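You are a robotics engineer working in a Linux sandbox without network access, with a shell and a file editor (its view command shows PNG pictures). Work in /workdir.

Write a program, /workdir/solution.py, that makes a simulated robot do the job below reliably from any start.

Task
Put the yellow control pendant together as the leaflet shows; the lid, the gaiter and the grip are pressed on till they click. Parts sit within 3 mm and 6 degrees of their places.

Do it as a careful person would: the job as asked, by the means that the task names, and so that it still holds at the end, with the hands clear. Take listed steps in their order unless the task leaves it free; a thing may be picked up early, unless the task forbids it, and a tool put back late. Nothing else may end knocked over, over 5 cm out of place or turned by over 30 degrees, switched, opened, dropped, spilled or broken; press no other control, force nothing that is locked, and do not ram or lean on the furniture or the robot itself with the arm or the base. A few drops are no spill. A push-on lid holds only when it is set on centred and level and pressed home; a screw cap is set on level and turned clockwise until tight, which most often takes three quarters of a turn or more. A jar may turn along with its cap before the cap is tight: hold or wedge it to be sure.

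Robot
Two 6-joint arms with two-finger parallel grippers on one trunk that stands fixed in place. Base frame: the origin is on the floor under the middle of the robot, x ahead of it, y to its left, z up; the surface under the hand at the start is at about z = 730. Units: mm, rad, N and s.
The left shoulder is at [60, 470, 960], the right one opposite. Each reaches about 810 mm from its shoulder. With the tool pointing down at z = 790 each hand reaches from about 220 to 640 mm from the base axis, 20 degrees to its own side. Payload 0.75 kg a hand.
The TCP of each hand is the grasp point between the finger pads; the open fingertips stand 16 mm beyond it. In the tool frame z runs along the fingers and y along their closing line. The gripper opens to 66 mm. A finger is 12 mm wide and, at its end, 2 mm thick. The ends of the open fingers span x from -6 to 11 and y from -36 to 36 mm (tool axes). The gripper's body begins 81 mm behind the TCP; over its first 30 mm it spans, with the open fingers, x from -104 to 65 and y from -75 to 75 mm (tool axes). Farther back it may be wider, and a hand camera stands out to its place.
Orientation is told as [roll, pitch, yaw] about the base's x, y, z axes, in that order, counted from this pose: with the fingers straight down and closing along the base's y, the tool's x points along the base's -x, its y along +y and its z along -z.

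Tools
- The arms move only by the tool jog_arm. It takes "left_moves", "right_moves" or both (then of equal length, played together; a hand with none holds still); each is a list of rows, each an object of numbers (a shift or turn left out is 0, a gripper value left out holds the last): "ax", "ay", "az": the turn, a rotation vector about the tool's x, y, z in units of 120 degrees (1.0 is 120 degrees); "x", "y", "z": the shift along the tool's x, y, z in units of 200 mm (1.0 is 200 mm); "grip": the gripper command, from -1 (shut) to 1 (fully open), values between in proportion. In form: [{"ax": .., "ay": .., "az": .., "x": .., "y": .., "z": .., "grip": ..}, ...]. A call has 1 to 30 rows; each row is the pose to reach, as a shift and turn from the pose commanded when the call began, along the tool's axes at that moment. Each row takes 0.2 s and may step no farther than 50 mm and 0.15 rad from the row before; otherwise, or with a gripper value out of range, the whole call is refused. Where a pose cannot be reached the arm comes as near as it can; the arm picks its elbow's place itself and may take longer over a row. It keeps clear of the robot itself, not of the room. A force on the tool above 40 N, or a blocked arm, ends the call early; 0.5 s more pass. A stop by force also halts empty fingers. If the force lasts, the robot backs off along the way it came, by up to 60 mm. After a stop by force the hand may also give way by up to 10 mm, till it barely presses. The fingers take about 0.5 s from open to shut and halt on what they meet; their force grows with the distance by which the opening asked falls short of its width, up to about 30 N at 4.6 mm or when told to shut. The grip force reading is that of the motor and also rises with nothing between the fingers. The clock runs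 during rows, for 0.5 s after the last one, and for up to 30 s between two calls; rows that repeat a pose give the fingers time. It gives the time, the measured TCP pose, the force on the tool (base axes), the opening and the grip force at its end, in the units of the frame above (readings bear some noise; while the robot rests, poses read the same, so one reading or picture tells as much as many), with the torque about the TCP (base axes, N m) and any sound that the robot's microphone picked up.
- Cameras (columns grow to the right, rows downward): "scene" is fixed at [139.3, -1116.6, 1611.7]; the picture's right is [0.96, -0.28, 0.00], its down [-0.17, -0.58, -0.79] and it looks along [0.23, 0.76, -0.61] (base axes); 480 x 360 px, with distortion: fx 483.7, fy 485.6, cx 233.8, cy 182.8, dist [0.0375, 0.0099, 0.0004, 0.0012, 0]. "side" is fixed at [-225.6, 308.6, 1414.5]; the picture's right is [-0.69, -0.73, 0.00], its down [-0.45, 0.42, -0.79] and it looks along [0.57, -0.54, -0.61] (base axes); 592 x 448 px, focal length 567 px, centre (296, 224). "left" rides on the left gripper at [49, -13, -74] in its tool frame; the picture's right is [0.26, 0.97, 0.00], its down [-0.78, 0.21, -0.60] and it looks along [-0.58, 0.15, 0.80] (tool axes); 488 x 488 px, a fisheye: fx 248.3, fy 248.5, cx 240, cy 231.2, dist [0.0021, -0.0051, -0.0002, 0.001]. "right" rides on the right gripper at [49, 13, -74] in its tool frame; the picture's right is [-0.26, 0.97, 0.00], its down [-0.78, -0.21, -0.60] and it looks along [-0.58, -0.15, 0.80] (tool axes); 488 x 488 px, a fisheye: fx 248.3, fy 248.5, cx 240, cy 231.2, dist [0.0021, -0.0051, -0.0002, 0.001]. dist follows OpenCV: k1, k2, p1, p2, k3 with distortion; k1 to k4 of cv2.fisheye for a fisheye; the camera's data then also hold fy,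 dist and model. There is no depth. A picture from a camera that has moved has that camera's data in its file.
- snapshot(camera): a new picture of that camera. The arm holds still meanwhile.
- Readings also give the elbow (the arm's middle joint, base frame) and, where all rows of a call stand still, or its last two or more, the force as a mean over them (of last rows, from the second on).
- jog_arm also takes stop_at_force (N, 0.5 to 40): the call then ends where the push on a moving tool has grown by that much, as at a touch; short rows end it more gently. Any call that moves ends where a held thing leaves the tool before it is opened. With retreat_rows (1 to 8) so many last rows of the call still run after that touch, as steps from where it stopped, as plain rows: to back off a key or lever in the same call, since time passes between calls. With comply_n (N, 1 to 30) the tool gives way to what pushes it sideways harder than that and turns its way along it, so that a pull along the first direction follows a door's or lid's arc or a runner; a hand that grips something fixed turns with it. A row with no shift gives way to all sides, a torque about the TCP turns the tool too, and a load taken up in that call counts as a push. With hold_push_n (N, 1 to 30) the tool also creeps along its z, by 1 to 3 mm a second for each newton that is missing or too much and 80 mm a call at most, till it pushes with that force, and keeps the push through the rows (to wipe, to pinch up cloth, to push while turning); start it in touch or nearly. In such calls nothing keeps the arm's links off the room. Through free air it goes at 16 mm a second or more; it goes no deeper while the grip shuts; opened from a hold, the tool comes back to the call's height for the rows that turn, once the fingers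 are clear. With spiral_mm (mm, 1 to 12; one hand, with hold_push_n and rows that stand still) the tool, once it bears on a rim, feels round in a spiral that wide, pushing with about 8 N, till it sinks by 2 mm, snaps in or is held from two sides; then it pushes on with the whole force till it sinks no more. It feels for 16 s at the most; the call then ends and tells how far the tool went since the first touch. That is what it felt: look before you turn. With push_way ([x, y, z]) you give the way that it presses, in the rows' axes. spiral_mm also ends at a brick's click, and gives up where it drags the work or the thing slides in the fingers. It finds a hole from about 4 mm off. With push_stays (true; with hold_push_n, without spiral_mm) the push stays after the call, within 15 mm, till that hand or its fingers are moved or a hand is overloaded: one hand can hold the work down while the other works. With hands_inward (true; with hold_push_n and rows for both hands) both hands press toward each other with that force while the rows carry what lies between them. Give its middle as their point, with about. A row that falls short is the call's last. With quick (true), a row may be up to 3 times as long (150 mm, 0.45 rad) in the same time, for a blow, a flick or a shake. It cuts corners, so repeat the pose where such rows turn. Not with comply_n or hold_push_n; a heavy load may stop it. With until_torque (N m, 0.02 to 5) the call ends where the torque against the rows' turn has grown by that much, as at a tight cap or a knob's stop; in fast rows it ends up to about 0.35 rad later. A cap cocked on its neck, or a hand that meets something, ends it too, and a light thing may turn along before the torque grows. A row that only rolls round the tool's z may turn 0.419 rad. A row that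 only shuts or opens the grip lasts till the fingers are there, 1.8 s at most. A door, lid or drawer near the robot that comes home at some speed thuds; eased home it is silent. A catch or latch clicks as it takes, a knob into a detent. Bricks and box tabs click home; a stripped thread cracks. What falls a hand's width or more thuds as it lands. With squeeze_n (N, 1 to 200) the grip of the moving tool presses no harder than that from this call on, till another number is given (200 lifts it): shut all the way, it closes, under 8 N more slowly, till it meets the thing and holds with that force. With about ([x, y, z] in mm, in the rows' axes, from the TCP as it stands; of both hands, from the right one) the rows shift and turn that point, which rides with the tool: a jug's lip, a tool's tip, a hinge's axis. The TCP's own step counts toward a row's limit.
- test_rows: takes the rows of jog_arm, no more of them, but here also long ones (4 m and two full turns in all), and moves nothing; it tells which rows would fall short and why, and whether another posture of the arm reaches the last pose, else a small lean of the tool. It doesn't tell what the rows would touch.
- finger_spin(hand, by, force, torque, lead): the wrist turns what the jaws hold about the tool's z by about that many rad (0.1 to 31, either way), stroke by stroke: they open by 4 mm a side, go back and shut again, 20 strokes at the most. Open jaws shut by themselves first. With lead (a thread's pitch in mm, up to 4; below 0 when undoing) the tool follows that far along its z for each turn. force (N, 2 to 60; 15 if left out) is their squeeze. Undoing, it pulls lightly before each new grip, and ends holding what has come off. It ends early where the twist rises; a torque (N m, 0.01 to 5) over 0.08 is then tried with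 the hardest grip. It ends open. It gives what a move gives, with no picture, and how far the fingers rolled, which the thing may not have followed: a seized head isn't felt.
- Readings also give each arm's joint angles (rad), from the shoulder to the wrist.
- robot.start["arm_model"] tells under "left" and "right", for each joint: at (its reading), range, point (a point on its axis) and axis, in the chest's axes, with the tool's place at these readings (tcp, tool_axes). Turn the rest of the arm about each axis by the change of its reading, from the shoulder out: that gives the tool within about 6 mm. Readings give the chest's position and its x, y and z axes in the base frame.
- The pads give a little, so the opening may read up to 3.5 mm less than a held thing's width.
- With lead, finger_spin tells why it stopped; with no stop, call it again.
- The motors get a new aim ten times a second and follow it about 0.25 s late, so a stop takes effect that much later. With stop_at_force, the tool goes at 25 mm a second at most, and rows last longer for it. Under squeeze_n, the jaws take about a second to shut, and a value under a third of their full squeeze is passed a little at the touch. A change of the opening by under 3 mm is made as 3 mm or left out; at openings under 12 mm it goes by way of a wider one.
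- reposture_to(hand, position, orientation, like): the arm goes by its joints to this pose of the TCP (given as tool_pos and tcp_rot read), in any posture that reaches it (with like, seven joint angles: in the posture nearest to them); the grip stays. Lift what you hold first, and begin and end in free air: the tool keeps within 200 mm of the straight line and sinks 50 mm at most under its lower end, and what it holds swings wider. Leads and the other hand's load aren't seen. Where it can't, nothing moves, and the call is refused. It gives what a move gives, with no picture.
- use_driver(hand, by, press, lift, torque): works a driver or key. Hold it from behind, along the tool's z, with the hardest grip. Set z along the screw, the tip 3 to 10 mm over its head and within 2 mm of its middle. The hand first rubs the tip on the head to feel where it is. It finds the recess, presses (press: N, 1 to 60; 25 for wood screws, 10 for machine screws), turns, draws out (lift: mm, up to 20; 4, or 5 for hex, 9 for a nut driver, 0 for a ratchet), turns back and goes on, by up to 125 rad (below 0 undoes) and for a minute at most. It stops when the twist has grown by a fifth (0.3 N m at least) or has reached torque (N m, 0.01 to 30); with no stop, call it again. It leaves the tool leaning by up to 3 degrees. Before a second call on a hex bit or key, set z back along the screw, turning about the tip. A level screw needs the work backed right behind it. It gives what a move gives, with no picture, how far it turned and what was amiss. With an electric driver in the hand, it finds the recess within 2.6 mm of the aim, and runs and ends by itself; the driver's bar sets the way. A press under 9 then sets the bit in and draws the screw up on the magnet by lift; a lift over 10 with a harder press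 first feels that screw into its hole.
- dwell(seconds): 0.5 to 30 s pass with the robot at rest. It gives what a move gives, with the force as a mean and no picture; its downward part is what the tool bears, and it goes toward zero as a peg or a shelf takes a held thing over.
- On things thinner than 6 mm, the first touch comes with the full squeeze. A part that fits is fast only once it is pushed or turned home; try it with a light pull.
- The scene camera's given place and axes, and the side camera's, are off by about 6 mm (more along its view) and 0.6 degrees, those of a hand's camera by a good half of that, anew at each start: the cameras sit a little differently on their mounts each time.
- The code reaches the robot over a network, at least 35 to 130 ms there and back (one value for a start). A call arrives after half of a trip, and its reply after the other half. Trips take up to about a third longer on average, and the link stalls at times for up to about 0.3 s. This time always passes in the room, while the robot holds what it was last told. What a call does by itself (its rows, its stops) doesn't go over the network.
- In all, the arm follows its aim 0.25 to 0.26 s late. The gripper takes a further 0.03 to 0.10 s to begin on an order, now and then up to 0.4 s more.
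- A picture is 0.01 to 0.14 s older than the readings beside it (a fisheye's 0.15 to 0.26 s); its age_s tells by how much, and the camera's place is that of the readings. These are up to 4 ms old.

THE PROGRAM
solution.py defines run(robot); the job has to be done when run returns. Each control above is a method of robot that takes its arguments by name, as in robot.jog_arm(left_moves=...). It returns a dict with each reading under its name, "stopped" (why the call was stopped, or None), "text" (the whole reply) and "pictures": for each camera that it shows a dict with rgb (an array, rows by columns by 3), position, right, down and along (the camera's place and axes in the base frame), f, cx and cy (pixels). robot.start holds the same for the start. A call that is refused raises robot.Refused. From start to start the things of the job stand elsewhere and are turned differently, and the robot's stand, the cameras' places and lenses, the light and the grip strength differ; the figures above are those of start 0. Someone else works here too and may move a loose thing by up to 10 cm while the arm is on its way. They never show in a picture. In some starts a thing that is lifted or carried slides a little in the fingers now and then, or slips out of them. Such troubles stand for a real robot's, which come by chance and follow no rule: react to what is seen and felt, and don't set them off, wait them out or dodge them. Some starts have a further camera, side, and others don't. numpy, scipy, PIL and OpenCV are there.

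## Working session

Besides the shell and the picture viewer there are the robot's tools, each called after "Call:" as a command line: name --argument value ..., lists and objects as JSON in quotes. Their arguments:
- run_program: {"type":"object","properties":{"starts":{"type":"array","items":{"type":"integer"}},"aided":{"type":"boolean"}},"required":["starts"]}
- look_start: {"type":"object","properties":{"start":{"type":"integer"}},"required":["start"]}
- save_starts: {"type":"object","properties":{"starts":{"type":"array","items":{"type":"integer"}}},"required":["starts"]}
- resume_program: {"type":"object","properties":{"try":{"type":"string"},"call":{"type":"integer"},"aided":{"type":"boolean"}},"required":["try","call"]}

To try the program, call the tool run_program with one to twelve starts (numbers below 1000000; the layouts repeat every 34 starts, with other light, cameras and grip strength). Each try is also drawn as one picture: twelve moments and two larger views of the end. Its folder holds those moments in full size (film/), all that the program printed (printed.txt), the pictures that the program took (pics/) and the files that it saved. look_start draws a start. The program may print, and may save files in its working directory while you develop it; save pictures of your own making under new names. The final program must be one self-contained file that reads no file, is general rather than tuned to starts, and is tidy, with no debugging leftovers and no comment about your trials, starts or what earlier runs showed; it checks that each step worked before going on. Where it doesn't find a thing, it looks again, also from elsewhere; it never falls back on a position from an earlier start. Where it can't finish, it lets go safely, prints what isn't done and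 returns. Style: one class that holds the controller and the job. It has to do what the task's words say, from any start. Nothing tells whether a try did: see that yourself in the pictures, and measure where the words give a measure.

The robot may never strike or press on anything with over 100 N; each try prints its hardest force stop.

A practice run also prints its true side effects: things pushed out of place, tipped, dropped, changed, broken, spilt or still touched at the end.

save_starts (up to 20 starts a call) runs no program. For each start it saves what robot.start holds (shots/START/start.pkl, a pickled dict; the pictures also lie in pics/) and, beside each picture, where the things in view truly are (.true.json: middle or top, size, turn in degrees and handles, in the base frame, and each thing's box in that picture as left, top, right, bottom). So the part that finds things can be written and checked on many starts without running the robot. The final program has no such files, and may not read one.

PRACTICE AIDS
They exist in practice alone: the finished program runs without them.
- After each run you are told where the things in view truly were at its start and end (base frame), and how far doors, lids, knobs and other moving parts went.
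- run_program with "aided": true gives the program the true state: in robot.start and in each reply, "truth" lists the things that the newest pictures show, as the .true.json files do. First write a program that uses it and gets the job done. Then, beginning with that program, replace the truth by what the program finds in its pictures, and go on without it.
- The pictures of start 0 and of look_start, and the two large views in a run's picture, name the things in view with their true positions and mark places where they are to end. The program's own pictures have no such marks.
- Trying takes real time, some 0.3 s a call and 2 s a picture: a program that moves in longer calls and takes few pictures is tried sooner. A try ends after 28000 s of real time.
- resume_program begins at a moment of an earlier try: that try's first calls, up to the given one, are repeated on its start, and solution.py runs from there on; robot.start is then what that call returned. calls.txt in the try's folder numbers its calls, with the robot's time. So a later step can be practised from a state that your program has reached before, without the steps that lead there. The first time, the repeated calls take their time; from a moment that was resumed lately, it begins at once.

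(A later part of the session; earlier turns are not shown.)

```bash
cd /workdir && cat src/f_ctl.py
```

```text
# ---------------------------------------------------------------- the controller and the job

ROW_UNITS = np.repeat([200.0, np.radians(120)], 3)
STIFFNESS = np.array([250e3, 280e3, 220e3, 75e3, 75e3, 75e3])
PARKS = {"left": (330, 300, 950), "right": (330, -330, 950)}
DETOUR = 1.0
# A fallen part is turned up by this much and then tips onto its foot.
RIGHTING = np.radians(72)
# An upward force above this tells that the hand bears on something.
BEARING = 3.2
# How widely a part that catches is rubbed about, try by try.
RUBS = (1.8, 2.5, 3.5, 4.5, 5, 6, 6, 6)
PRESSES = (12, 20, 26, 31, 35, 50)
SIGHT = unit([-0.25, 0, 0.97])
# Places to look at, in a first and a second sweep of the table.
SWEEPS = ([(540, 130), (320, 110), (290, -120), (540, -120), (540, -420), (290, -400)],
          [(430, 230), (620, 40), (250, 20), (420, -30), (620, -270), (420, -520), (230, -260), (420, -270)])
# Views of the case that tell an arm's errors: the distance, the hand's lean, the side that it leans to, and its roll.
CASE_VIEWS = {"right": [(260, 0, 0, -0.7), (220, 0, 0, 0.8), (200, 0.5, 0, 0), (200, 0.45, 1.5, -1.5), (200, 0.45, -1.5, 1.5),
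                        (200, 0.3, 3.1, -2.3)],
              "left": [(330, 0.5, 0, 0), (330, 0.6, 0, 1.2), (330, 0.6, 0, -1.2)]}
SEAT_VIEWS = [(170, 0.45, 1.5, -1.2), (170, 0.45, -1.5, 1.2), (170, 0.4, 0, 0)]
# How far a pose may be off, in shifts and turns.
UNSURE, SEATED, ASKEW = (15, 15, 15, 0.08, 0.08, 0.08), (1, 1, 1, 0.02, 0.02, 0.02), (6, 6, 5, 0.12, 0.12, 0.1)
DROPPED, CLOSE_UP = (8, 8, 12, 0.25, 0.25, 0.15), (4, 4, 3, 0, 0, 0)
HELD, SLID = (1.5, 0.3, 0.7, 0.005, 0.04, 0.015), (5, 0.4, 5, 0.006, 0.25, 0.02)
NEAR, FAR = (8, 5, 3, 1.5), (20, 14, 9, 6, 4, 2.5, 1.5)


class Trouble(Exception):
    """A step did not go as it should."""


class PendantJob:
    """Puts the control pendant together."""

    def __init__(self, robot):
        self.robot, self.reply, self.clicked, self.phase = robot, robot.start, False, 0
        self.left, self.right = Arm("left", robot.start), Arm("right", robot.start)
        self.arms = self.right, self.left
        self.case, self.leaflet, self.table = Thing(CASE), Thing(LEAFLET), None
        self.case_doubted = False
        board, lid = Thing(BOARD, self.case, (0, 0, 28)), Thing(LID, self.case, (0, 0, 41))
        self.parts = [*(Thing(GROMMET, self.case, (x, 0, 26)) for x in (-90, 90)),
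                      *(Thing(DAMPER, self.case, (x, 0, 16)) for x in (-POST, POST)),
                      board,
                      Thing(KEYPAD, board, (KEYS, 0, 2)),
                      Thing(GASKET, self.case, (0, 0, 44)),
                      lid,
                      Thing(GAITER, lid, (STICK, 0, 11)),
                      Thing(COLLAR, lid, (STICK, 0, 14)),
                      Thing(GRIP, board, (STICK, 0, 60))]
        self.things = sorted([self.case, self.leaflet, Thing(REST), *self.parts], key=lambda thing: PLAINEST.index(thing.kind))

    def scene(self, *without):
        """The things on the table whose places are known, as solids and poses."""
        return [(thing.solids, thing.pose) for thing in self.things if thing.pose is not None and thing not in without]

    def surroundings(self, thing):
        """All that may hide a thing: the other things and what the hands hold."""
        return self.scene(thing) + [(arm.load.thing.solids, arm.pose @ arm.load.pose) for arm in self.arms if arm.load]

    # ------------------------------------------------------------ moving

    def jog(self, arm, aims, grip=None, **options):
        """Send the arm through some commanded poses, in steps that fit a row; tells whether it got through them."""
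        aims = [between for last, aim in zip([arm.forward(arm.aim), *aims], aims) for between in stages(last, aim, 48, 0.143)]
        for first in range(0, len(aims), 30):
            origin, rows = arm.forward(arm.aim), []
            for aim in aims[first:first + 30]:
                change = (gap(origin, aim) / ROW_UNITS).round(7)
                rows.append(dict(zip(("x", "y", "z", "ax", "ay", "az"), change.tolist())))
                if grip is not None:
                    rows[-1]["grip"] = float(np.clip(2 * grip / OPEN - 1, -1, 1))
            try:
                self.reply = self.robot.jog_arm(**{arm.side + "_moves": rows}, **options)
            except self.robot.Refused as refusal:
                raise Trouble(f"a move of the {arm.side} arm was refused") from refusal
            stopped = self.reply["stopped"]
            arm.read(self.reply)
            arm.aim = arm.reading if stopped else arm.solve(aim)
            for sound in re.findall(r"\b(snap|click|pop)", self.reply["text"]):
                self.clicked = sound != "pop"
            if arm.load and (arm.opening < 2 or "left the tool" in (stopped or "")):
                thing, place = arm.load.thing, arm.pose
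                self.note('SLIP', thing.kind.name, arm.pose[:3, 3])
                self.let_go(arm, 30)
                thing.lose(place)
                raise Trouble(f"the {thing.kind.name} slipped out of the fingers")
            if stopped:
                return False
        return True

    def steer(self, arm, aims, **options):
        """Move the joints' aims through some values, in steps that fit a row."""
        poses, last = [], arm.aim
        for aim in aims:
            probes = [arm.forward(q) for q in np.linspace(last, aim, 7)]
            steps = [gap(a, b) for a, b in zip(probes, probes[1:])]
            count = int(6 * max(max(norm(s[:3]) / 42, norm(s[3:]) / 0.125) for s in steps)) + 1
            poses += [arm.forward(q) for q in np.linspace(last, aim, count + 1)[1:]]
            last = aim
        return self.jog(arm, poses + poses[-1:], **options)

    def follow(self, arm, path, **options):
        """Move through some joint angles in free air, making up for the joints' sag and play."""
        rest, play = arm.reading + arm.sag(arm.reading), arm.play(arm.reading)
        arm.aim = np.clip(arm.aim, rest - 1.4 * play, rest + 1.4 * play)
        slack, last, aims = (arm.aim - rest) / play, arm.angles, []
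        for q in path:
            slack = np.where(np.abs(q - last) > 0.002, np.sign(q - last), slack)
            aims.append(q - arm.error(q) + arm.sag(q) + slack * arm.play(q))
            last = q
        if not self.steer(arm, aims, **options):
            raise Trouble(f"the {arm.side} arm was stopped on its way")

    def glide(self, arm, target, **options):
        """Go along a straight line to a near pose."""
        self.follow(arm, [arm.nearest(pose) for pose in stages(arm.pose, target, 12, 0.1)], **options)

    def shifted_aim(self, arm, shift):
        """The commanded pose, not turned, that shifts the tool by so much in base axes."""
        origin, place = arm.forward(arm.aim), arm.pose[:3, 3]
        effects = [arm.forward(arm.angles + arm.solve(shifted(origin, 0.1 * e)) - arm.aim)[:3, 3] - place for e in np.eye(3)]
        return shifted(origin, np.linalg.solve(np.transpose(effects), 0.1 * np.asarray(shift, float)))

    def slide(self, arm, shift, pace=8.0, **options):
        """Go on by a shift without turning; the joints keep their play if it continues the last move."""
        origin, goal = arm.forward(arm.aim), self.shifted_aim(arm, shift)
        shares = np.linspace(0, 1, int(norm(shift) / pace) + 2)[1:]
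        return self.jog(arm, [shifted(origin, (goal - origin)[:3, 3] * s) for s in [*shares, 1]], **options)

    def swing(self, arm, aim):
        """Come to a commanded pose from above and from one side, so that the play is always taken up alike."""
        q = arm.solve(aim)
        back = (2 * arm.play(q) + [0.004, 0.008, 0.006, 0, 0, 0]) * [-1, -1, -arm.elbow_way, 0, 0, 0]

        def away(shares):
            return shifted(aim, arm.wrist(q + back * [*shares, 0, 0, 0]) - arm.wrist(q))

        shares = [(0, 1, 0), (1, 1, 1), (1, 1, 1), (0.3, 1, 0.3), (0, 1, 0), (0, 0.5, 0), (0, 0.15, 0), (0, 0, 0), (0, 0, 0)]
        if not self.jog(arm, [away(s) for s in shares]):
            raise Trouble(f"the {arm.side} arm was stopped on its way")

    def settle(self, arm, target, near=0.4, square=0.009):
        """Bring the tool to a pose in free air, ready to go straight down from it."""
        q = arm.solve(target)
        arm.elbow_way = 1 if arm.wrist(q)[2] - 8 > arm.shoulder[2] else -1
        aim = q - arm.error(q) + arm.sag(q) + arm.play(q) * [1, 1, arm.elbow_way, 0, -1, 0]
        self.follow(arm, [arm.solve(shifted(target, 6 * UP))])
        self.swing(arm, arm.forward(aim))
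        for _ in range(6):
            miss = gap(arm.pose, target)
            if norm(miss[:3]) < near and norm(miss[3:]) < square:
                break
            self.correct(arm, target, square)

    def correct(self, arm, target, square=0.009):
        """One step toward a near pose; a small turn is left out, since turning unsettles the wrist."""
        if norm(gap(arm.pose, target)[3:]) > square:
            self.swing(arm, arm.forward(arm.aim + arm.solve(target) - arm.angles))
        else:
            self.swing(arm, self.shifted_aim(arm, (target - arm.pose)[:3, 3]))

    def wiggle(self, arm, origin, size):
        """Rub the tool's tip to and fro in all directions round a commanded pose, and twist it a little."""
        aims = []
        for row in range(1, 28):
            self.phase += 1
            shift = size * np.sin(row * np.pi / 3) * about_z(0.125 * self.phase)[:, 0]
            aims.append(arm.rocked(origin, shift, 0.004 * size * np.sin(0.73 * self.phase) * (row < 27)))
        return self.jog(arm, aims + [origin])

    def stand_room(self, arm, pose, opening):
        """How far the hand would keep from the robot's own stand, which the arm judges by its readings."""
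        q, points = arm.solve(pose), np.vstack([HAND_POINTS, finger_points(round(opening))])
        points = np.vstack([apply(pose, points), apply(arm.forward(q - arm.error(q) + arm.sag(q)), points)])
        return np.maximum(points[:, 0] - STAND_FRONT, points[:, 2] - STAND_TOP).min()

    def room_at(self, arm, pose, scene):
        """How far the hand and its load would be from the things at a pose."""
        points = [HAND_POINTS, finger_points(round(arm.opening))]
        if arm.load:
            points.append(apply(arm.load.pose, arm.load.thing.kind.points))
        return min(clearance(apply(pose, np.vstack(points)), scene), self.stand_room(arm, pose, arm.opening) + 14)

    def headroom(self, tool, opening, least, room):
        """How high over a pose, from some height on, the fingers first have so much room."""
        points, scene = apply(tool, finger_points(round(opening))), self.scene()
        return next((rise for rise in np.arange(least, least + 45, 3) if clearance(points + rise * UP, scene, room) >= room), least)

    def travel(self, arm, target, **options):
        """Go up, across and down to a pose, high enough to clear all things; a load is kept low."""
        start, scene = arm.pose, self.scene()

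        def leg(pose, height, inward):
            rise = height - pose[2, 3]
            return [arm.nearest(shifted(pose, UP * rise * s), inward * s ** 3) for s in np.linspace(0, 1, int(rise / 25) + 2)]

        ways, lowest = [], max(start[2, 3], target[2, 3], TABLE_HEIGHT + (0 if arm.load else 120))
        for rise, inward in ((0, 0), (20, 0), (45, 0), (70, 0), (100, 0), (45, 60), (100, 70), (130, 140), (200, 200)):
            up, down = leg(start, lowest + rise, inward), leg(target, lowest + rise, inward)[::-1]
            across = np.linspace(up[-1], down[0], int(np.abs(up[-1] - down[0]) @ [600, 600, 300, 200, 200, 100] / 25) + 2)
            ways.append((min(self.room_at(arm, arm.forward(q), scene) for q in across), [*up[1:], *down]))
            if ways[-1][0] > 20:
                break
        path = best_of(ways)[1]
        self.note('travel', arm.side, target[:3, 3], len(ways), best_of(ways)[0])
        self.follow(arm, path, **options)
        if differ(arm.pose, arm.forward(path[-1]), 12, 0.08):
            self.note('SHORT', gap(arm.pose, arm.forward(path[-1])), path[-1])
            self.follow(arm, path[-1:])
            if differ(arm.pose, arm.forward(path[-1]), 12, 0.08):
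                raise Trouble(f"the {arm.side} arm fell short")

    def park(self, arm):
        if norm(arm.pose[:3, 3] - PARKS[arm.side]) > 30:
            self.travel(arm, frame(PARKS[arm.side], TOOL_DOWN), grip=OPEN)

    def make_way(self, arm):
        self.park(self.left if arm is self.right else self.right)

    def press(self, arm, forces):
        """Push straight down with each of some forces in turn and ease off again; tells whether it clicked."""
        rest, lead = arm.aim, arm.rates(arm.angles).T @ -UP / STIFFNESS
        start = arm.pose  # dev
        for force in forces:
            done = self.steer(arm, np.linspace(arm.aim, rest + force * lead, 5)[1:])
            self.note('press', force, (arm.pose - start)[:3, 3], gap(start, arm.pose)[3:] * 1e3, arm.force, arm.opening)
            if self.clicked or not done:
                break
        clicked = self.clicked
        if done:
            self.steer(arm, np.linspace(arm.aim, rest, 4)[1:])
        self.note('eased', (arm.pose - start)[:3, 3], arm.force)
        return clicked

    def grip(self, arm, opening, **options):
        return self.jog(arm, [arm.forward(arm.aim)] * 3, grip=opening, **options)

    # ------------------------------------------------------------ looking

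    def look(self, arm):
        """A picture of a hand's camera, with its true pose and with the fingers marked."""
        picture = Picture(self.robot.snapshot(camera=arm.side)["pictures"][arm.side])
        picture.pose = arm.pose @ arm.mount
        picture.hide(fingers(round(arm.opening)), arm.pose)
        return picture

    def view(self, arm, point, distance, tilt=0.0, side=0.0, roll=0.0):
        """A picture of a point from about the asked direction, or None if the arm can't get there."""
        outward, scene = about_z(bearing(arm.shoulder, point)), self.scene()
        for farther, extra in product((0, 30), sorted(np.arange(-0.3, 0.85, 0.1), key=abs)):
            axes = outward @ about_y(-extra) @ about_z(side) @ about_y(-tilt) @ about_z(roll - side) @ TOOL_DOWN
            tool = frame(point - axes @ (arm.mount[:3, 3] + (distance + farther) * SIGHT), axes)
            if arm.spare(tool) > 5 and arm.room(arm.solve(tool)) > 0.01 and self.room_at(arm, tool, scene) > 19:
                self.make_way(arm)
                self.travel(arm, tool)
                return self.look(arm)
        return None

    def sweep(self, spots, roll):
        """Pictures of some places on the table, each taken by a free hand, the nearer one if it can."""
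        pictures = []
        for x, y in spots:
            point = np.array([x, y, TABLE_HEIGHT])
            for arm in sorted(self.arms, key=lambda arm: norm(point - arm.shoulder)):
                picture = None if arm.load else self.view(arm, point, 290, roll=roll - bearing(arm.shoulder, point) / 2)
                if picture:
                    pictures.append(picture)
                    break
        return pictures

    def refit(self, thing, pictures, pose, spread=None, reaches=NEAR):
        """How well a thing's edges agree with pictures at best, near some pose, and the pose at which they do."""
        prior = information_in(pose, spread or thing.kind.spread, pose[:3, 3])
        pose, agreement, _ = fit_shape(pictures, thing.solids, pose, prior, self.surroundings(thing), reaches)
        return agreement, pose

    def support(self, thing, pictures, pose):
        """How well some pictures agree with a thing's pose, when each may be a little off on its own."""
        return np.mean([self.refit(thing, picture, pose, SEATED, NEAR[2:])[0] for picture in pictures])

    def guesses(self, thing, pictures, area, fallen=False):
        """Poses within an area at which pictures show a thing's colours; a fallen one may lie in any way and on other things."""
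        kind, stances = thing.kind, [frame(UP * height) for height in thing.kind.rests]
        if fallen:
            stances = [shifted(stance, height * UP) for height in (0, 20, 45)
                       for stance in (frame(), *(kind.laid(fall.tipped()) for fall in kind.falls))]
        patterns = [Pattern(thing.solids, stance) for stance in stances]
        for picture in pictures:
            blind = (TABLE, GOLD, MIRROR, patterns[0].main) if fallen else range(len(PALETTE))
            backdrop = picture.backdrop(self.surroundings(thing), blind)
            for pattern, stance in zip(patterns, stances):
                turns = LEAFLET_TURNS if kind is LEAFLET else (0, 2 * np.pi / (1 if lean(stance) else kind.symmetry))
                for score, place in pattern.match(picture, *backdrop, area, turns):
                    place = place if thing.pose is None or fallen else kind.turned_like(place, thing.pose)
                    for yaw in (0, np.pi) if kind in (BOARD, LID) and not lean(stance) else (0,):
                        yield score, picture, place @ frame(yaw=yaw) @ stance

    def candidates(self, thing, pictures, area, **how):
        """Poses that a thing may have within an area, each with how well its colours and its edges agree."""
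        for score, picture, pose in self.guesses(thing, pictures, area):
            yield (score, 1.0, pose) if thing is self.leaflet else (score, *self.refit(thing, picture, pose, **how))

    def find(self, thing, pictures, **how):
        """Look for a thing all over some pictures; tells whether they show it."""
        area = LEAFLET_AREA if thing is self.leaflet else WORK_AREA
        found = self.candidates(thing, pictures, area, **how)
        confidence, pose = best_of((score * agreement, pose) for score, agreement, pose in found)
        self.note('find', thing.kind.name, confidence, None if pose is None else self.versus(thing, pose))
        if confidence > thing.kind.sure:
            thing.pose = pose
        return confidence > thing.kind.sure

    def locate(self, thing, picture, **how):
        """Find a thing again, where it was or nearby; tells whether the picture shows it."""
        agreement, pose = self.refit(thing, picture, thing.pose, **how)
        first = agreement  # dev
        if agreement < 0.72:
            found = self.candidates(thing, [picture], thing.pose[:2, 3] + [[-130], [130]], **how)
            agreement, pose = best_of([(agreement, pose), *((fit - 0.08, other) for score, fit, other in found
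                                                           if score * fit > 0.7 * thing.kind.sure)])
        self.note('locate', thing.kind.name, first, agreement, gap(thing.pose, pose) * [1, 1, 1, 1e3, 1e3, 1e3])
        if agreement > 0.3:
            thing.pose = pose
        return agreement > 0.3

    def review(self, picture, *without, within=300):
        """Follow up things that a picture should show and does not; tells whether one has moved."""
        moved = False
        for thing in self.things:
            if thing.pose is None or thing in (self.leaflet, *without) or norm(thing.pose[:3, 3] - picture.pose[:3, 3]) > within:
                continue
            if picture.shows(picture.project(apply(thing.pose, thing.kind.points))).mean() > 0.7:
                before = thing.pose
                if self.refit(thing, picture, before)[0] < 0.3 and self.locate(thing, picture):
                    moved |= differ(before, thing.pose, 10, 0.3)
        return moved

    def search(self, things, near=None):
        """Look for some things, first at a likely place and then all over the table; gives those still missing."""
        for spots, roll in zip(([] if near is None else [near[:2]], *SWEEPS), (0, 0, 0.9)):
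            if things and spots:
                pictures = self.sweep(spots, roll)
                things = [thing for thing in things if not self.find(thing, pictures)]
        return things

    def fit_fallen(self, thing, pictures, guesses):
        """For the likeliest guesses of a fallen part: the score, how well pictures agree, and the pose that is fitted to them."""
        points = thing.kind.points
        for score, source, guess in sorted(guesses, key=lambda guess: -guess[0])[:20]:
            grounded = int(apply(guess, points)[:, 2].min() < TABLE_HEIGHT + 10)
            for spread, reaches, handicap in [(ON_TABLE, NEAR, 0)] * grounded + [(DROPPED, FAR, 0.1)]:
                pose = self.refit(thing, pictures or source, guess, spread, reaches)[1]
                if min(clearance(apply(pose, points), self.scene(thing)), apply(pose, points)[:, 2].min() - TABLE_HEIGHT) > -4:
                    yield score, self.support(thing, pictures or [source], pose) - handicap, pose

    def examine(self, thing, place):
        """Look from three sides at a place where a fallen part may lie; tells whether it does."""
        for arm in sorted(self.arms, key=lambda arm: norm(place - arm.shoulder) + 150 * (arm is self.left)):
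            pictures = [picture for view in SEAT_VIEWS if (picture := self.view(arm, place, *view))]
            if len(pictures) > 1:
                guesses = list(self.guesses(thing, pictures, place[:2] + [[-60], [60]], True))
                if norm((place - thing.goal[:3, 3])[:2]) < 30:
                    guesses += [(1.0, None, pose) for pose in (thing.goal, *thing.perches)]
                agreement, pose = best_of(fit[1:] for fit in self.fit_fallen(thing, pictures, guesses))
                self.note('examine', thing.kind.name, agreement, None if pose is None else self.versus(thing, pose))
                thing.pose = pose if agreement > 0.25 + thing.kind.sure / 2 else None
                break
        return thing.pose is not None

    def recover(self, thing):
        """Find a part that was dropped or has gone: in its seat, where it was last, or anywhere on the table."""
        if norm((thing.lost_at - thing.goal[:3, 3])[:2]) < 30 and self.examine(thing, thing.goal[:3, 3]):
            return
        for spots, roll in zip(([thing.lost_at[:2]], *SWEEPS), (0, 0, 0.9)):
            fits = self.fit_fallen(thing, None, self.guesses(thing, self.sweep(spots, roll), WORK_AREA, True))
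            tried = []
            for score, agreement, pose in sorted(fits, key=lambda fit: -fit[0] * fit[1]):
                if score * agreement > 0.3 * thing.kind.sure and all(norm(pose[:2, 3] - place) > 50 for place in tried):
                    self.note('suspect', thing.kind.name, score, agreement, self.versus(thing, pose))
                    tried.append(pose[:2, 3])
                    if len(tried) <= 2 and self.examine(thing, pose[:3, 3]):
                        return
        raise Trouble(f"the {thing.kind.name} was not found")

    def see_load(self, arm, picture):
        """Fit the pose of a held part, which may have slid in the fingers; tells whether it is known how it sits."""
        load, firm = arm.load, abs(arm.opening - arm.load.seen_at) < 0.8
        solids, best, clear, found = load.shape(arm.opening), 0.25, False, None
        for drop, spread, reaches, handicap in ((0, HELD, NEAR[-2:], 0), (0, HELD, NEAR, 0.1 * firm),
                                                *((drop, SLID, FAR, 0.08 + 0.17 * firm) for drop in (0, 8, 16, 26, 38))):
            if best + handicap > 0.9 or drop and best > 0.4:
                break
            guess, prior = shifted(arm.pose @ load.pose, -drop * UP), information_in(load.pose, spread, FINGERTIP)
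            pose, agreement, _ = fit_shape(picture, solids, guess, prior, self.scene(), reaches)
            if agreement - handicap > best and not differ(guess, pose, 14, 0.6):
                best, clear, found = agreement - handicap, agreement > 0.55 or not firm, inverse(arm.pose) @ pose
        self.note('load', best, clear, None if found is None else gap(load.pose, found) * [1, 1, 1, 1e3, 1e3, 1e3], arm.opening)
        if clear:
            load.pose, load.seen_at = found, arm.opening
        return clear or firm

    def see_on_work(self, thing, pictures):
        """Fit the pose of a part that lies in its seat or near it; gives how well the pictures agree."""
        kind = thing.kind
        fits = [self.refit(thing, pictures, thing.goal, SEATED)]
        seated = self.support(thing, pictures, fits[0][1])
        self.note('SEAT', kind.name, len(pictures), fits[0][0], seated, gap(thing.goal, fits[0][1]) * [1, 1, 1, 1e3, 1e3, 1e3], kind.apart(fits[0][1], thing.goal), self.versus(thing))
        for guess in (thing.pose, *thing.perches) if fits[0][0] < 0.75 and len(pictures) > 1 else ():
            agreement, pose = self.refit(thing, pictures, guess, ASKEW, FAR)
            self.note('  perch', agreement, self.support(thing, pictures, pose), kind.apart(pose, thing.goal)) if agreement > fits[0][0] else 0
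            rests = abs(clearance(apply(pose, kind.points), self.scene(thing))) < 3
            if rests and not differ(guess, pose, 25, 0.7) and self.support(thing, pictures, pose) > seated + 0.06:
                fits.append((agreement - 0.12, pose))
        thing.pose = best_of(fits)[1]
        return self.support(thing, pictures, thing.pose)

    # ------------------------------------------------------------ getting ready

    def find_fingers(self, arm):
        """Learn the seat of a hand's camera from the outline of its fingers."""
        information = np.diag(MOUNT_SPREAD ** -2.0)
        for opening in (24, OPEN):
            self.grip(arm, opening)
            picture = self.look(arm)
            picture.hidden[:HAND_ROW] = 0
            tool, _, information = fit_shape(picture, fingers(round(arm.opening)), arm.pose, information, reaches=FAR)
            arm.mount = inverse(tool) @ picture.pose
            self.note('fingers', arm.side, _, arm.mount[:3, 3])
        arm.finger_sighting = inverse(arm.mount), surety(information, [0.3, 0.3, 0.3, 0.005, 0.005, 0.005])

    def calibrate(self):
        """Fit both arms' offsets, their cameras' seats and the case's pose to all sightings; gives the misfit that is left."""
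        def misfits(change):
            case = self.case.pose @ step(change[:6])
            return np.r_[case[2, :2] / 0.001, (case[2, 3] - TABLE_HEIGHT) / 0.5,
                         self.right.misfits(change[6:18], case), self.left.misfits(change[18:], case)]

        scale = np.repeat([1, 0.01, *2 * [0.01, 0.01, 1, 0.01]], 3)
        fit = least_squares(misfits, np.zeros(30), x_scale=scale, ftol=1e-3, max_nfev=20)
        self.case.pose = self.case.pose @ step(fit.x[:6])
        for arm, change in zip(self.arms, np.split(fit.x[6:], 2)):
            arm.offsets, arm.mount = arm.offsets + change[:6], arm.mount @ step(change[6:])
        self.note('calib', np.degrees(self.right.offsets), np.degrees(self.left.offsets), self.case.pose[:3, 3], np.degrees(heading(self.case.pose)), fit.fun.std())
        return fit.fun.std()

    @staticmethod
    def label_evidence(picture, pose):
        """Above zero if a picture shows the label on the case's front wall or a bare back wall; below zero the other way round."""
        evidence = 0.0
        for sign, turned in zip((1, -1), CASE.turns):
            wall = pose @ turned
            middle, beside = apply(wall, LABEL), apply(wall, LABEL + np.sign(LABEL) * [50, 0, 0])
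            facing, pixels = unit(middle - picture.pose[:3, 3]) @ wall[:3, 1], picture.project(np.stack([middle, beside]))
            paler = np.diff(tone(picture.sample(pixels))[..., 2], axis=0)[0]
            evidence += sign * np.mean((paler - 0.3) * picture.shows(pixels).all(0) * (facing - 0.15).clip(0))
        return evidence

    def learn_arms(self):
        """Learn the arms' errors and the case's pose from views of the case; tells whether these agree."""
        for spot in [(430, -170), *SWEEPS[0][::-1]]:
            pictures = self.sweep([spot], 0)
            self.find(self.leaflet, pictures)
            if self.find(self.case, pictures, spread=UNSURE, reaches=FAR):
                break
        else:
            return False
        label = 0.0
        for arm in self.arms:
            for view in CASE_VIEWS[arm.side]:
                picture, expected = self.view(arm, apply(self.case.pose, 30 * UP), *view), self.case.pose
                if picture and self.locate(self.case, picture, spread=UNSURE, reaches=FAR):
                    seen, _, information = fit_shape(picture, CASE.solids, self.case.pose, UNSURE, reaches=NEAR[2:])
                    arm.sightings.append((arm.reading, inverse(picture.pose) @ seen, surety(information, [0.2] * 3 + [0.0015] * 3)))
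                    label += self.label_evidence(picture, seen)
                    self.case.pose = expected
                    if self.calibrate() > 2.6:
                        return False
        self.note('label', label)
        self.case.pose = self.case.pose @ CASE.turns[int(label < 0)]
        return len(self.right.sightings) >= 4 and len(self.left.sightings) >= 2 and abs(label) > 0.02

    def get_ready(self):
        """Learn the robot's own errors, and find all the things."""
        for arm in self.arms[::-1]:
            self.park(arm)
            self.find_fingers(arm)
        mounts = [arm.mount for arm in self.arms]
        for _ in range(4):
            for arm, mount in zip(self.arms, mounts):
                arm.offsets, arm.mount, arm.sightings = np.zeros(6), mount, []
            if self.learn_arms():
                break
        else:
            raise Trouble("the case was not seen clearly")
        self.search([thing for thing in self.things if thing is not self.case])
        feet = np.vstack([apply(pose, skin(solids, 50)) for solids, pose in self.scene()])
        self.table = np.percentile(feet[feet[:, 2] < TABLE_HEIGHT + 14, :2], (0, 100), 0)
```

```bash
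cd /workdir && cat src/g_plan.py && cat build.py && cat eng.py
```

```text
    # ------------------------------------------------------------ planning

    def pose_cost(self, arm, tool, opening, above, scene):
        """How awkward it is to work at a pose and to come down to it; infinite where that can't be done."""
        if tool[2, 2] > -0.6:
            return np.inf
        top = shifted(tool, above * UP)
        spare = min(arm.spare(tool), arm.spare(top))
        room = min(arm.room(arm.solve(tool)), arm.room(arm.solve(top))) if spare > 0 else -1
        if room < 0:
            return np.inf
        tips, hand = apply(tool, finger_points(round(opening))), apply(tool, HAND_POINTS)
        tip_room = clearance(tips, scene, 6)
        hand_room = min(clearance(hand, scene, 25), hand[:, 2].min() - TABLE_HEIGHT)
        stand_room = self.stand_room(arm, tool, opening)
        if tip_room < 0.3 or hand_room < 6 or stand_room < 5:
            return np.inf
        return (max(0, 1 - stand_room / 20) ** 2 + max(0, 1 - spare / 30) ** 2 + max(0, 1 - room / 0.3) ** 2
                + (1 - tip_room / 6) ** 2 * 1.5 + (1 - hand_room / 25) ** 2)

    def ways(self, arm, turns, pose, holds, scene, above=25, margins=(3, 8), skews=SKEWS[:1]):
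        """For each hold that the arm can have on a part at a pose: its cost, the part's turn and the fingers' margin."""
        found = {}
        for hold in holds:
            width, skewed = hold.grasp.width, [turn @ hold.pose @ skew @ inverse(hold.pose) for turn in turns for skew in skews]
            options = [(self.pose_cost(arm, pose @ turn @ hold.pose, width + 2 * margin, above, scene) - margin / 25, turn, margin)
                       for turn in skewed for margin in {min(margin, (OPEN - width) / 2) for margin in margins}]
            for cost, turn, margin in sorted(options, key=lambda option: option[0]):
                if cost < np.inf and clearance(apply(pose @ turn @ hold.pose, finger_points(round(width))), scene, 1) > -1:
                    found[hold] = cost, turn, margin
                    break
        return found

    def picks(self, turns, pose, holds, scene):
        """The ways in which each arm can take a part; only if there are none may the hand come at it askew."""
        starts = {arm: self.ways(arm, turns, pose, holds, scene) for arm in self.arms}
        if any(starts.values()):
            return starts
        return {arm: self.ways(arm, turns, pose, holds, scene, 15, (3,), SKEWS) for arm in self.arms}

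    @staticmethod
    def moves(arm, first, last, spot=None):
        """The plans for all holds that suit both ends of a move."""
        return [Plan(hold.cost + first[hold][0] + last[hold][0], arm, hold, first[hold][2], first[hold][1], last[hold][1], spot)
                for hold in first if hold in last]

    def free_spots(self, thing, scene, margin=7):
        """Poses in which a part can stand on the table, clear of other things; the handiest come first."""
        kind, (low, high) = thing.kind, self.table
        cells, eye = grid(low - 4, high + 4, 2), UP * 1e4
        depth = cast(scene, eye, unit(lifted(cells, TABLE_HEIGHT) - eye).reshape(-1, 3))[0].reshape(cells.shape[:2])
        room = 2 * ndimage.distance_transform_edt(np.isinf(depth)) * np.all((cells >= low) & (cells <= high), -1)
        places, found = grid(low, high, 12).reshape(-1, 2), []
        for yaw in np.arange(0, 2 * np.pi / kind.symmetry - 0.01, np.pi / 12):
            index = ((places[:, None] + (kind.bulk @ about_z(yaw).T)[:, :2] - cells[0, 0]) / 2).round()
            least = ndimage.map_coordinates(room.T, np.moveaxis(index, -1, 0), order=0).min(1)
            costs = np.linalg.norm(places - RELAY, axis=1) / 400 + (1 - least / 25).clip(0) ** 2
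            found += [(cost, frame([*place, TABLE_HEIGHT], yaw=yaw)) for cost, place in zip(costs[least > margin], places[least > margin])]
        given = []
        for _, spot in sorted(found, key=lambda pair: pair[0]):
            mark = np.r_[spot[:2, 3], 70 * spot[:2, 0]]
            if not given or np.linalg.norm(given - mark, axis=1).min() > 26:
                given.append(mark)
                yield spot

    def plan_rescue(self, thing):
        """A move that brings a part, just as it lies, from where none of its usual holds fits to a free spot."""
        kind, scene = thing.kind, self.scene(thing)
        for (depth, margin), arm in product(((3, 2.5), (0.5, 1.5), (-1.5, 1)), self.arms):
            starts = self.ways(arm, [frame()], thing.pose, kind.loose_holds(thing.pose, depth), scene, 15, (margin,))
            best = sorted(starts, key=lambda hold: hold.cost + starts[hold][0])[:8]
            self.note('rescue', depth, arm.side, len(starts))
            for spot in islice(self.free_spots(thing, scene, 14), 40) if best else ():
                plans = self.moves(arm, starts, self.ways(arm, kind.laid_like(thing.pose), spot, best, scene, margins=(4,)), spot)
                if plans:
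                    return cheapest(plans)
        raise Trouble(f"the {kind.name} is out of reach")

    def plan_righting(self, thing):
        """The next move of a fallen part: onto its foot if that can be done, or else to lie where it can."""
        kind, scene = thing.kind, self.scene(thing)
        fall, turned = min(product(kind.falls, kind.turns), key=lambda pair: lean(thing.pose @ pair[1] @ inverse(pair[0].tipped())))
        if not any(self.picks([turned], thing.pose, fall.holds, scene).values()):
            return self.plan_rescue(thing)
        spots = list(islice(self.free_spots(thing, scene, 10), 60))

        def tippings(pose, less, places):
            starts = self.picks([turned], pose, fall.holds, scene)
            rests, plans = [turn @ kind.laid(fall.tipped(less)) for turn in kind.turns[::kind.symmetry // 12 or 1]], []
            for spot, rest, arm in product(places, rests, self.arms):
                for plan in self.moves(arm, starts[arm], self.ways(arm, [rest], spot, starts[arm], scene, margins=(4,)), spot):
                    plan.cost += (np.arccos(-(rest @ plan.hold.pose)[2, 2]) / 0.6) ** 2 + cramped(spot @ rest, kind, scene)
                    plans.append(plan)
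                if len(plans) > 150:
                    break
            return sorted(plans, key=lambda plan: plan.cost)

        for plan in tippings(thing.pose, RIGHTING, spots):
            return plan
        for spot in spots:
            for plan in {plan.last_turn.tobytes(): plan for plan in tippings(thing.pose, 0, [spot])[::-1]}.values():
                onward = tippings(spot @ plan.last_turn @ inverse(turned), RIGHTING, spots[:8])
                if onward and onward[0].cost < 6:
                    return plan
        return self.plan_rescue(thing)

    def plan(self, thing):
        """The next move of a part: to its seat if an arm can do that well, or else to a better spot on the table.

        A part that leans may have to be set down leaning, to tip onto its foot there.
        """
        kind, scene = thing.kind, self.scene(thing)
        if kind.falls and lean(thing.pose) > 0.9:
            return self.plan_righting(thing)

        def ways(arm, pose, holds, **how):
            return self.ways(arm, kind.turns, pose, holds, scene, **how)

        usable = [hold for hold in thing.holds if not (thing.snagged and hold.grasp.seats)]
        starts = self.picks(kind.turns, thing.pose, usable, scene)
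        seats = ways(self.right, shifted(thing.goal, kind.drop * UP), [hold for hold in thing.holds if hold.grasp.seats],
                     above=min(kind.hover + 8, 65), margins=(1.5,))
        if not seats:
            raise Trouble(f"the seat of the {kind.name} is out of reach")
        ideal = min(hold.cost + way[0] for hold, way in seats.items())
        plans, rests = self.moves(self.right, starts[self.right], seats), [kind.turns]
        if lean(thing.pose) > 0.15:
            rests.append([kind.laid(frame(yaw=-heading(thing.pose)) @ frame(axes=thing.pose[:3, :3]))])
        for tried, spot in enumerate(self.free_spots(thing, scene) if any(starts.values()) else ()):
            if plans and cheapest(plans).cost < ideal + DETOUR + tried / 40:
                break
            firsts = [plan for arm, turns in product(self.arms, rests)
                      for plan in self.moves(arm, starts[arm], self.ways(arm, turns, spot, starts[arm], scene, margins=(3,)), spot)]
            for plan in firsts:
                plan.cost += 2 * (lean(plan.last_turn) > 0.15)
            if firsts:
                first = cheapest(firsts)
                onward = [plan.cost for plan in self.moves(self.right, ways(self.right, spot, seats), seats)]
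                if first.arm is self.left and min(onward, default=9) > ideal + 2:
                    onward += [ideal + DETOUR + 1 + hold.cost + way[0] for hold, way in ways(self.right, spot, thing.holds).items()]
                if onward:
                    first.cost += min(onward) + DETOUR + cramped(spot, kind, scene)
                    plans.append(first)
        return cheapest(plans) if plans else self.plan_rescue(thing)
# build.py : src/*.py -> final.py without the dev notes
import ast,glob,re,sys
src=''.join(open(f).read() for f in sorted(glob.glob('/workdir/src/*.py')))
out=[]
for l in src.splitlines():
    s=l.strip()
    if s.startswith('self.note(') or s.endswith('# dev'): continue
    out.append(l)
HEAD='''"""Puts the yellow control pendant together with two soft arms and their hand cameras.

The arms first learn their own errors from views of the case. Each part is then found by its colours and its edges, picked up,
seen again in the fingers, eased into its seat by feel, pressed home if it is one that clicks, and checked in a picture.
"""
'''
txt=HEAD+'\n'.join(out)+'\n\n\ndef run(robot):\n    PendantJob(robot).run()\n'
ast.parse(txt); assert 'self.note' not in txt and 'versus' not in txt
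open('/workdir/final.py','w').write(txt)
tree=ast.parse(txt)
names=[n.id for n in ast.walk(tree) if isinstance(n,ast.Name) and isinstance(n.ctx,ast.Load)]+[n.attr for n in ast.walk(tree) if isinstance(n,ast.Attribute) and isinstance(n.ctx,ast.Load)]
used=set(names)
for n in ast.walk(tree):
    if isinstance(n,(ast.FunctionDef,ast.ClassDef)) and n.name not in used and not n.name.startswith('__') and n.name!='run': print('unused def',n.name)
    if isinstance(n,ast.FunctionDef):
        loads={m.id for m in ast.walk(n) if isinstance(m,ast.Name) and isinstance(m.ctx,ast.Load)}
        for m in ast.walk(n):
            if isinstance(m,ast.Name) and isinstance(m.ctx,ast.Store) and m.id not in loads and m.id!='_': print('unused local',n.name,m.id)
        for a in n.args.args:
            if a.arg not in loads and a.arg!='self': print('unused arg',n.name,a.arg)
    if isinstance(n,ast.Attribute) and isinstance(n.ctx,ast.Store) and n.attr not in used: print('unused attr',n.attr)
    if isinstance(n,(ast.Import,ast.ImportFrom)):
        for a in n.names:
            if (a.asname or a.name) not in used: print('unused import',a.name)
for n in tree.body:
    if isinstance(n,ast.Assign):
        for m in ast.walk(n):
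            if isinstance(m,ast.Name) and isinstance(m.ctx,ast.Store) and m.id not in used: print('unused const',m.id)
L=txt.splitlines(); print(len(L),'lines; >130:',sum(len(l)>130 for l in L),'>140:',[i+1 for i,l in enumerate(L) if len(l)>140])
import glob,time
_src=''.join(open(_f).read() for _f in sorted(glob.glob('/workdir/src/*.py')))
import os,linecache
_fn='/workdir/_all.py'; linecache.cache[_fn]=(len(_src),None,_src.splitlines(True),_fn)
exec(compile(_src,_fn,'exec'))
np.set_printoptions(precision=2,suppress=True,linewidth=200)
def _fmt(a):
    if isinstance(a,(float,np.floating)): return '%.3g'%a if abs(a)<10 else '%.1f'%a
    return str(a)
import builtins
LOG=[None]
def tolog():
    LOG[0]=open('log.txt','w',buffering=1)
def log(*a,**k): builtins.print(*a,file=LOG[0],**k)
def print(*a,**k): log(*a,**k)
PendantJob.note=lambda self,*a: log('[%s]'%getattr(self,'reply',{}).get('time',0),*map(_fmt,a))
import dv,pickle
def wrap(angle, period=2*np.pi): return (angle+period/2)%period-period/2
def levelled(pose): return frame(pose[:3,3],yaw=heading(pose))
def draw(pic,items,s=2,scene=(),gam=0.8,box=None):
    im=np.clip(255*(dv.up(pic.rgb,s).clip(0,255)/255.)**gam,0,255).astype(np.uint8)
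    for k,(sol,T) in enumerate(items):
        o=Outline(pic,sol,T,[x for j,x in enumerate(items) if j!=k]+list(scene))
        if not len(o.points): continue
        o.search(T,1.5); m=o.misses(T)
        for u,mm,w in zip(o.pixels,m,o.quality):
            cv2.circle(im,(int(round(((u[0]+.5)*s-.5)*8)),int(round(((u[1]+.5)*s-.5)*8))),7,(0,255,0) if abs(mm)<0.8 and w>0.3 else (255,0,255),-1,cv2.LINE_AA,3)
    if box is not None: im=im[box[1]*s:box[3]*s,box[0]*s:box[2]*s]
    return im[::-1,::-1] if pic.fisheye else im
def tpose(t): return frame([t['centre'][0],t['centre'][1],t['foot_top_z'][0]],yaw=np.radians(t['yaw']))
def thing(e,n,i=0): return [t for t in e if t['name']==n][i]
def simple_mask(pic):
    d=(pic.rgb.max(2)<62).astype(np.uint8)
    d=cv2.morphologyEx(d,cv2.MORPH_OPEN,np.ones((5,5)))
    n,l=cv2.connectedComponents(d); m=(l==l[2,2])|(l==l[485,2])|(l==l[485,485])|(l==l[2,485])
    return cv2.dilate(m.astype(np.uint8),np.ones((5,5)))
def multifit(model,par,free,views,rounds=(4,3,2,1.5,1.5),spread=(5,5,5,.1,.1,.1),verbose=True):
    """views: list of [pic,pose,scene]; fits the poses and the model's free dims."""
    par=dict(par)
    for reach in rounds:
        sol=model(**par); H=np.zeros((len(free),)*2); g=np.zeros(len(free)); ag=[]
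        for v in views:
            pic,T,scene=v[:3]
            T,a,inf=fit_shape(pic,sol,T,spread,scene,reaches=(reach,)); v[1]=T; ag.append(a)
            if not free: continue
            o=Outline(pic,sol,T,scene)
            if len(o.points)<8: continue
            ow=o.search(T,reach); m=o.misses(T)
            w=ow/(1+(m/max(.5,reach/4))**2)**2
            J=np.stack([(o.misses(T@step(n))-m)/n.sum() for n in np.diag([.02]*3+[2e-4]*3)],1)
            eye=apply(inverse(T),pic.pose[:3,3]); K=[]
            from scipy.spatial import cKDTree
            def allp(sl):
                out=[]
                for s0,s1 in zip(sol,sl):
                    e=s1.edges(eye,0.1); out+= [x[0] for x in e]
                return np.vstack(out)
            P0=allp(sol); t0=cKDTree(P0); q0=P0[t0.query(o.points)[1]]
            def pr(P): return np.sum(pic.project(apply(T,P))*o.across,1)
            for f in free:
                p2=dict(par); p2[f]+=0.25; P1=allp(model(**p2)); q1=P1[cKDTree(P1).query(q0)[1]]
                K.append((pr(q1)-pr(q0))/0.25)
            K=np.array(K).T; K[np.abs(K)<0.15]=0
            A=J.T@(w[:,None]*J)+np.diag(np.array(spread,float)**-2.)*.8; B=J.T@(w[:,None]*K)
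            H+=K.T@(w[:,None]*K)-B.T@np.linalg.solve(A,B); g+=K.T@(w*m)-B.T@np.linalg.solve(A,J.T@(w*m))
        if free:
            d=-np.linalg.solve(H+np.eye(len(free))*1,g); sd=np.sqrt(np.diag(np.linalg.inv(H+np.eye(len(free))*1)))
            for f,x in zip(free,d): par[f]+=float(np.clip(x,-1.5,1.5))
        if verbose: print(reach,'agree %.2f'%np.mean(ag),{f:round(par[f],2) for f in free})
    if free and verbose: print('sd',dict(zip(free,sd.round(2).tolist())))
    return par
def aspic(d):
    p=Picture.__new__(Picture); p.__dict__=dict(d); p.rgb=p.rgb.astype(np.float32); return p
def gam(im,g=.75,top=255.): return np.clip(255*(np.clip(im,0,255)/top)**g,0,255).astype(np.uint8)
def crop(p,P,half,size=300,img=None,s=1):
    u=p.project(np.array(P,float)); r=max(8,half*p.focal[0]/norm(P-p.pose[:3,3]))
    k=size/(2*r); M=np.array([[-k,0,size/2+k*u[0]],[0,-k,size/2+k*u[1]]])
    return cv2.warpAffine(gam(p.rgb),M,(size,size),flags=cv2.INTER_CUBIC),M
def show(p,items,P,half,size=300,scene=()):
    im,M=crop(p,P,half,size)
    for k,(sol,T) in enumerate(items):
        o=Outline(p,sol,T,[x for j,x in enumerate(items) if j!=k]+list(scene),spacing=2)
        if not len(o.points): continue
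        o.search(T,1.5); m=o.misses(T)
        for u,mm,w in zip(o.pixels@M[:,:2].T+M[:,2],m,o.quality):
            cv2.circle(im,(int(u[0]*8),int(u[1]*8)),8,(0,255,0) if abs(mm)<0.8 and w>0.3 else (255,0,255),-1,cv2.LINE_AA,3)
    return im
NAMES={'slot grommet':GROMMET,'damper ring':DAMPER,'joystick board':BOARD,'rubber keypad':KEYPAD,'lid gasket':GASKET,'pendant lid':LID,'stick gaiter':GAITER,'clamp collar':COLLAR,'stick grip':GRIP,'pendant case':CASE,'wooden board rest':REST,'pendant leaflet':LEAFLET}
def fill(J,tr):
    for t in tr:
        if t['name'] in NAMES:
            for th in J.things:
                if th.kind is NAMES[t['name']] and th.pose is None: th.pose=tpose(t); break
class Spy:
    """counts calls, prints sounds, stops and truth changes"""
    def __init__(s,robot,n=0): s.robot=robot; s.start=robot.start; s.Refused=robot.Refused; s.n=n; s.pics=0; s.last={}; s.truth=robot.start.get('truth')
    def __getattr__(s,name):
        f=getattr(s.robot,name)
        def g(**k):
            s.n+=1; r=f(**k)
            if r.get('stopped'): print('   STOP',s.n,r['stopped'])
            for l in r.get('text','').splitlines():
                if re.search('sound|click|thud|heard|microph',l,re.I): print('   SOUND',s.n,l[:200])
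            for h in ('left','right'):
                w=r.get(h+'_grip_width')
                if w is not None and name=='jog_arm' and 'grip' not in (k.get(h+'_moves') or [{}])[0] and abs(w-s.last.get(h,w))>.3: print('   WIDTH',s.n,h,s.last[h],'->',w,r[h+'_grasp_force'],'t',r['time'])
                if w is not None: s.last[h]=w
            if name=='snapshot':
                s.pics+=1
                if r.get('truth'): s.truth=r['truth']
            return r
        return g
import re
def true_seats(J,names=None):
    tr=J.robot.truth
    if not tr: return
    try: J.robot.case=tpose(thing(tr,'pendant case'))
    except Exception: pass
    for t in tr:
        if t['name'] in NAMES and NAMES[t['name']].grasps and (names is None or NAMES[t['name']] in names):
            print('   TRUE',t['name'],apply(inverse(J.robot.case),t['centre']),'yaw',wrap(t['yaw']-np.degrees(heading(J.robot.case)),360),'tilt',t['tilt'],t['foot_top_z'])
def checkpoint(J,name):
    r=J.robot; J.robot=None
    for t in J.things: t.kind=t.kind.name
    pickle.dump((J,r.n),open(f'ck_{name}.pkl','wb')); KINDS={k.name:k for k in NAMES.values()}
    for t in J.things: t.kind=KINDS[t.kind]
    J.robot=r; print('CHECKPOINT',name,'call',r.n)
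def restore(robot,f):
    J,n=pickle.load(open(f,'rb')); KINDS={k.name:k for k in NAMES.values()}
    for t in J.things: t.kind=KINDS[t.kind]
    J.robot=Spy(robot,n); return J
_fit=fit_shape; _count=[0]
def overlays(on=True):
    def fit(picture,solids,guess,spread,scene=(),*a,**k):
        r=_fit(picture,solids,guess,spread,scene,*a,**k)
        if picture.fisheye:
            P=apply(r[0],np.mean([s.middle for s in solids],0)); half=max(22,1.15*max(norm(apply(r[0],s.middle)-P)+s.radius*.8 for s in solids))
            im=show(picture,[(solids,r[0])],P,min(half,norm(P-picture.pose[:3,3])*.85),330,scene); _count[0]+=1
            cv2.putText(im,'%d: %.2f'%(_count[0],r[1]),(4,16),0,.5,(255,255,255),1); dv.save('f%03d.jpg'%_count[0],im); print('  fit#%d'%_count[0],end=' ')
        return r
    globals()['fit_shape']=fit if on else _fit

def axes(az,tilt,yaw): return about_z(az)@about_y(-tilt)@about_z(yaw-az)@TOOL_DOWN

def versus(J,th,pose=None):
    """truth beside an estimate (pose given) or in the case's frame"""
    tr=getattr(J.robot,'known',None)
    if not tr: return ''
    c=[t for k,t in tr.items() if NAMES.get(t['name']) is th.kind]
    if not c: return 'no truth'
    if pose is not None:
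        P=apply(pose,[0,0,th.kind.height/2]); t=min(c,key=lambda t:norm(P-t['centre']))
        return 'err %s yaw %.0f tilt %d/%d'%(np.round(P-t['centre']),wrap(np.degrees(heading(pose))-t['yaw'],360/th.kind.symmetry if th.kind is not CASE else 360),np.degrees(lean(pose)),t['tilt'])
    C=[t for t in tr.values() if t['name']=='pendant case']
    if not C: return 'no case'
    C=tpose(C[0]); G=(inverse(J.case.pose)@th.goal)[:3,3]+[0,0,th.kind.height/2]
    t=min(c,key=lambda t:norm(apply(inverse(C),t['centre'])-G))
    return 'TRUE %s yaw %.0f tilt %d at %s'%(np.round(apply(inverse(C),t['centre'])-G,1),wrap(t['yaw']-np.degrees(heading(C)),360/th.kind.symmetry),t['tilt'],t['centre'])
PendantJob.versus=versus
class Spy2(Spy):
    def __init__(s,robot,n=0):
        Spy.__init__(s,robot,n); s.known={}; s.learn(robot.start.get('truth'))
    def learn(s,tr):
        used=set()
        for t in sorted(tr or [],key=lambda t:min([norm(np.subtract(t['centre'],u['centre'])) for u in s.known.values() if u['name']==t['name']] or [0])):
            if t['name'] not in NAMES: continue
            keys=[k for k,u in s.known.items() if u['name']==t['name'] and k not in used]
            k=min(keys,key=lambda k:norm(np.subtract(t['centre'],s.known[k]['centre'])),default=None)
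            twin=t['name'] in('slot grommet','damper ring') and sum(u['name']==t['name'] for u in s.known.values())<2
            if k is None or twin and norm(np.subtract(t['centre'],s.known[k]['centre']))>3: k=len(s.known)
            else:
                u=s.known[k]; J=getattr(s,'job',None); held=J and any(a.load and NAMES[t['name']] is a.load.thing.kind for a in J.arms)
                if not held and (norm(np.subtract(t['centre'],u['centre']))>2.5 or abs(t['tilt']-u['tilt'])>3): print('   MOVED',t['name'],u['centre'],u['yaw'],u['tilt'],'->',t['centre'],t['yaw'],t['tilt'])
            s.known[k]=t; used.add(k)
    def __getattr__(s,name):
        if name in('job','known'): raise AttributeError(name)
        g=Spy.__getattr__(s,name)
        def h(**k):
            r=g(**k)
            if name=='snapshot':
                s.learn(r.get('truth')); print('   pic',s.pics,'call',s.n)
            return r
        return h
def checkpoint(J,name):
    r=J.robot; J.robot=None; reply=J.reply; J.reply={'time':reply['time']}; T=set(J.things+J.parts)
    for t in T: t.kind=t.kind.name
    pickle.dump((J,r.n,r.known),open(f'ck_{name}.pkl','wb')); KINDS={k.name:k for k in NAMES.values()}
    for t in T: t.kind=KINDS[t.kind]
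    J.robot=r; J.reply=reply; print('CHECKPOINT',name,'call',r.n)
def restore(robot,f):
    J,n,known=pickle.load(open(f,'rb')); KINDS={k.name:k for k in NAMES.values()}
    for t in set(J.things+J.parts):
        t.lost_at=np.array([300,-30,730.]) if t.__dict__.get('lost_at') is None else t.lost_at; t.__dict__.setdefault('deeper',0.); t.__dict__.setdefault('snagged',False); t.kind=KINDS[t.kind]; t.holds=Thing(t.kind).holds
        if t is not J.case: t.solids=list(t.kind.solids)
    J.robot=Spy2(robot,n); J.robot.known=known; J.robot.job=J; return J
def dev_run(robot,resume=None,stop=99):
    import traceback
    tolog()
    if resume: J=restore(robot,resume); J.get_ready=lambda:None
    else: J=PendantJob(Spy2(robot)); J.robot.job=J
    cls=PendantJob; fit=cls.fit; look=cls.look; K=[0]
    def fit2(s,th):
        if th not in s.things: return
        i=s.parts.index(th); g=s.__dict__.pop('get_ready',None); checkpoint(s,i)
        if i>=stop: raise Trouble('dev stop')
        print('=====',i,th.kind.name,'cpu %.0f'%time.process_time()); return fit(s,th)
    def look2(s,arm):
        p=look(s,arm); K[0]+=1
        d=dict(p.__dict__); d['rgb']=cv2.imencode('.png',p.rgb.astype(np.uint8))[1]; d['hidden']=np.packbits(p.hidden)
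        pickle.dump(dict(pic=d,tool=arm.pose,side=arm.side,opening=arm.opening,load=arm.load and (arm.load.thing.kind.name,arm.load.pose),
             things=[(t.kind.name,t.pose) for t in s.things],placed=[(t.kind.name,t.goal) for t in s.parts if t not in s.things],truth=list(s.robot.known.values())),open('p%03d.pkl'%s.robot.pics,'wb'))
        return p
    cls.fit=fit2; cls.look=look2
    try: J.run()
    except Exception: print(traceback.format_exc()); builtins.print('CRASH',traceback.format_exc()[-300:])
    L=open('log.txt').read().splitlines()
    builtins.print('\n'.join(l.split(' TRUE')[0][:100].replace('TROUBLE ','') for l in L if re.search('TROUBLE|Stopped|put together|withdrawing|RESULT FAIL',l) and 'test drop' not in l)[:420],'cpu %.0f'%time.process_time())
def loadp(run,i):
    d=sorted(glob.glob(f'/workdir/runs/{run}*'))[-1]; D=pickle.load(open(f'{d}/p{i:03d}.pkl','rb')); q=D['pic']
    q['rgb']=cv2.imdecode(q['rgb'],1); q['hidden']=np.unpackbits(q['hidden']).reshape(488,488); D['pic']=aspic(q); return D
KINDS={k.name:k for k in NAMES.values()}
```

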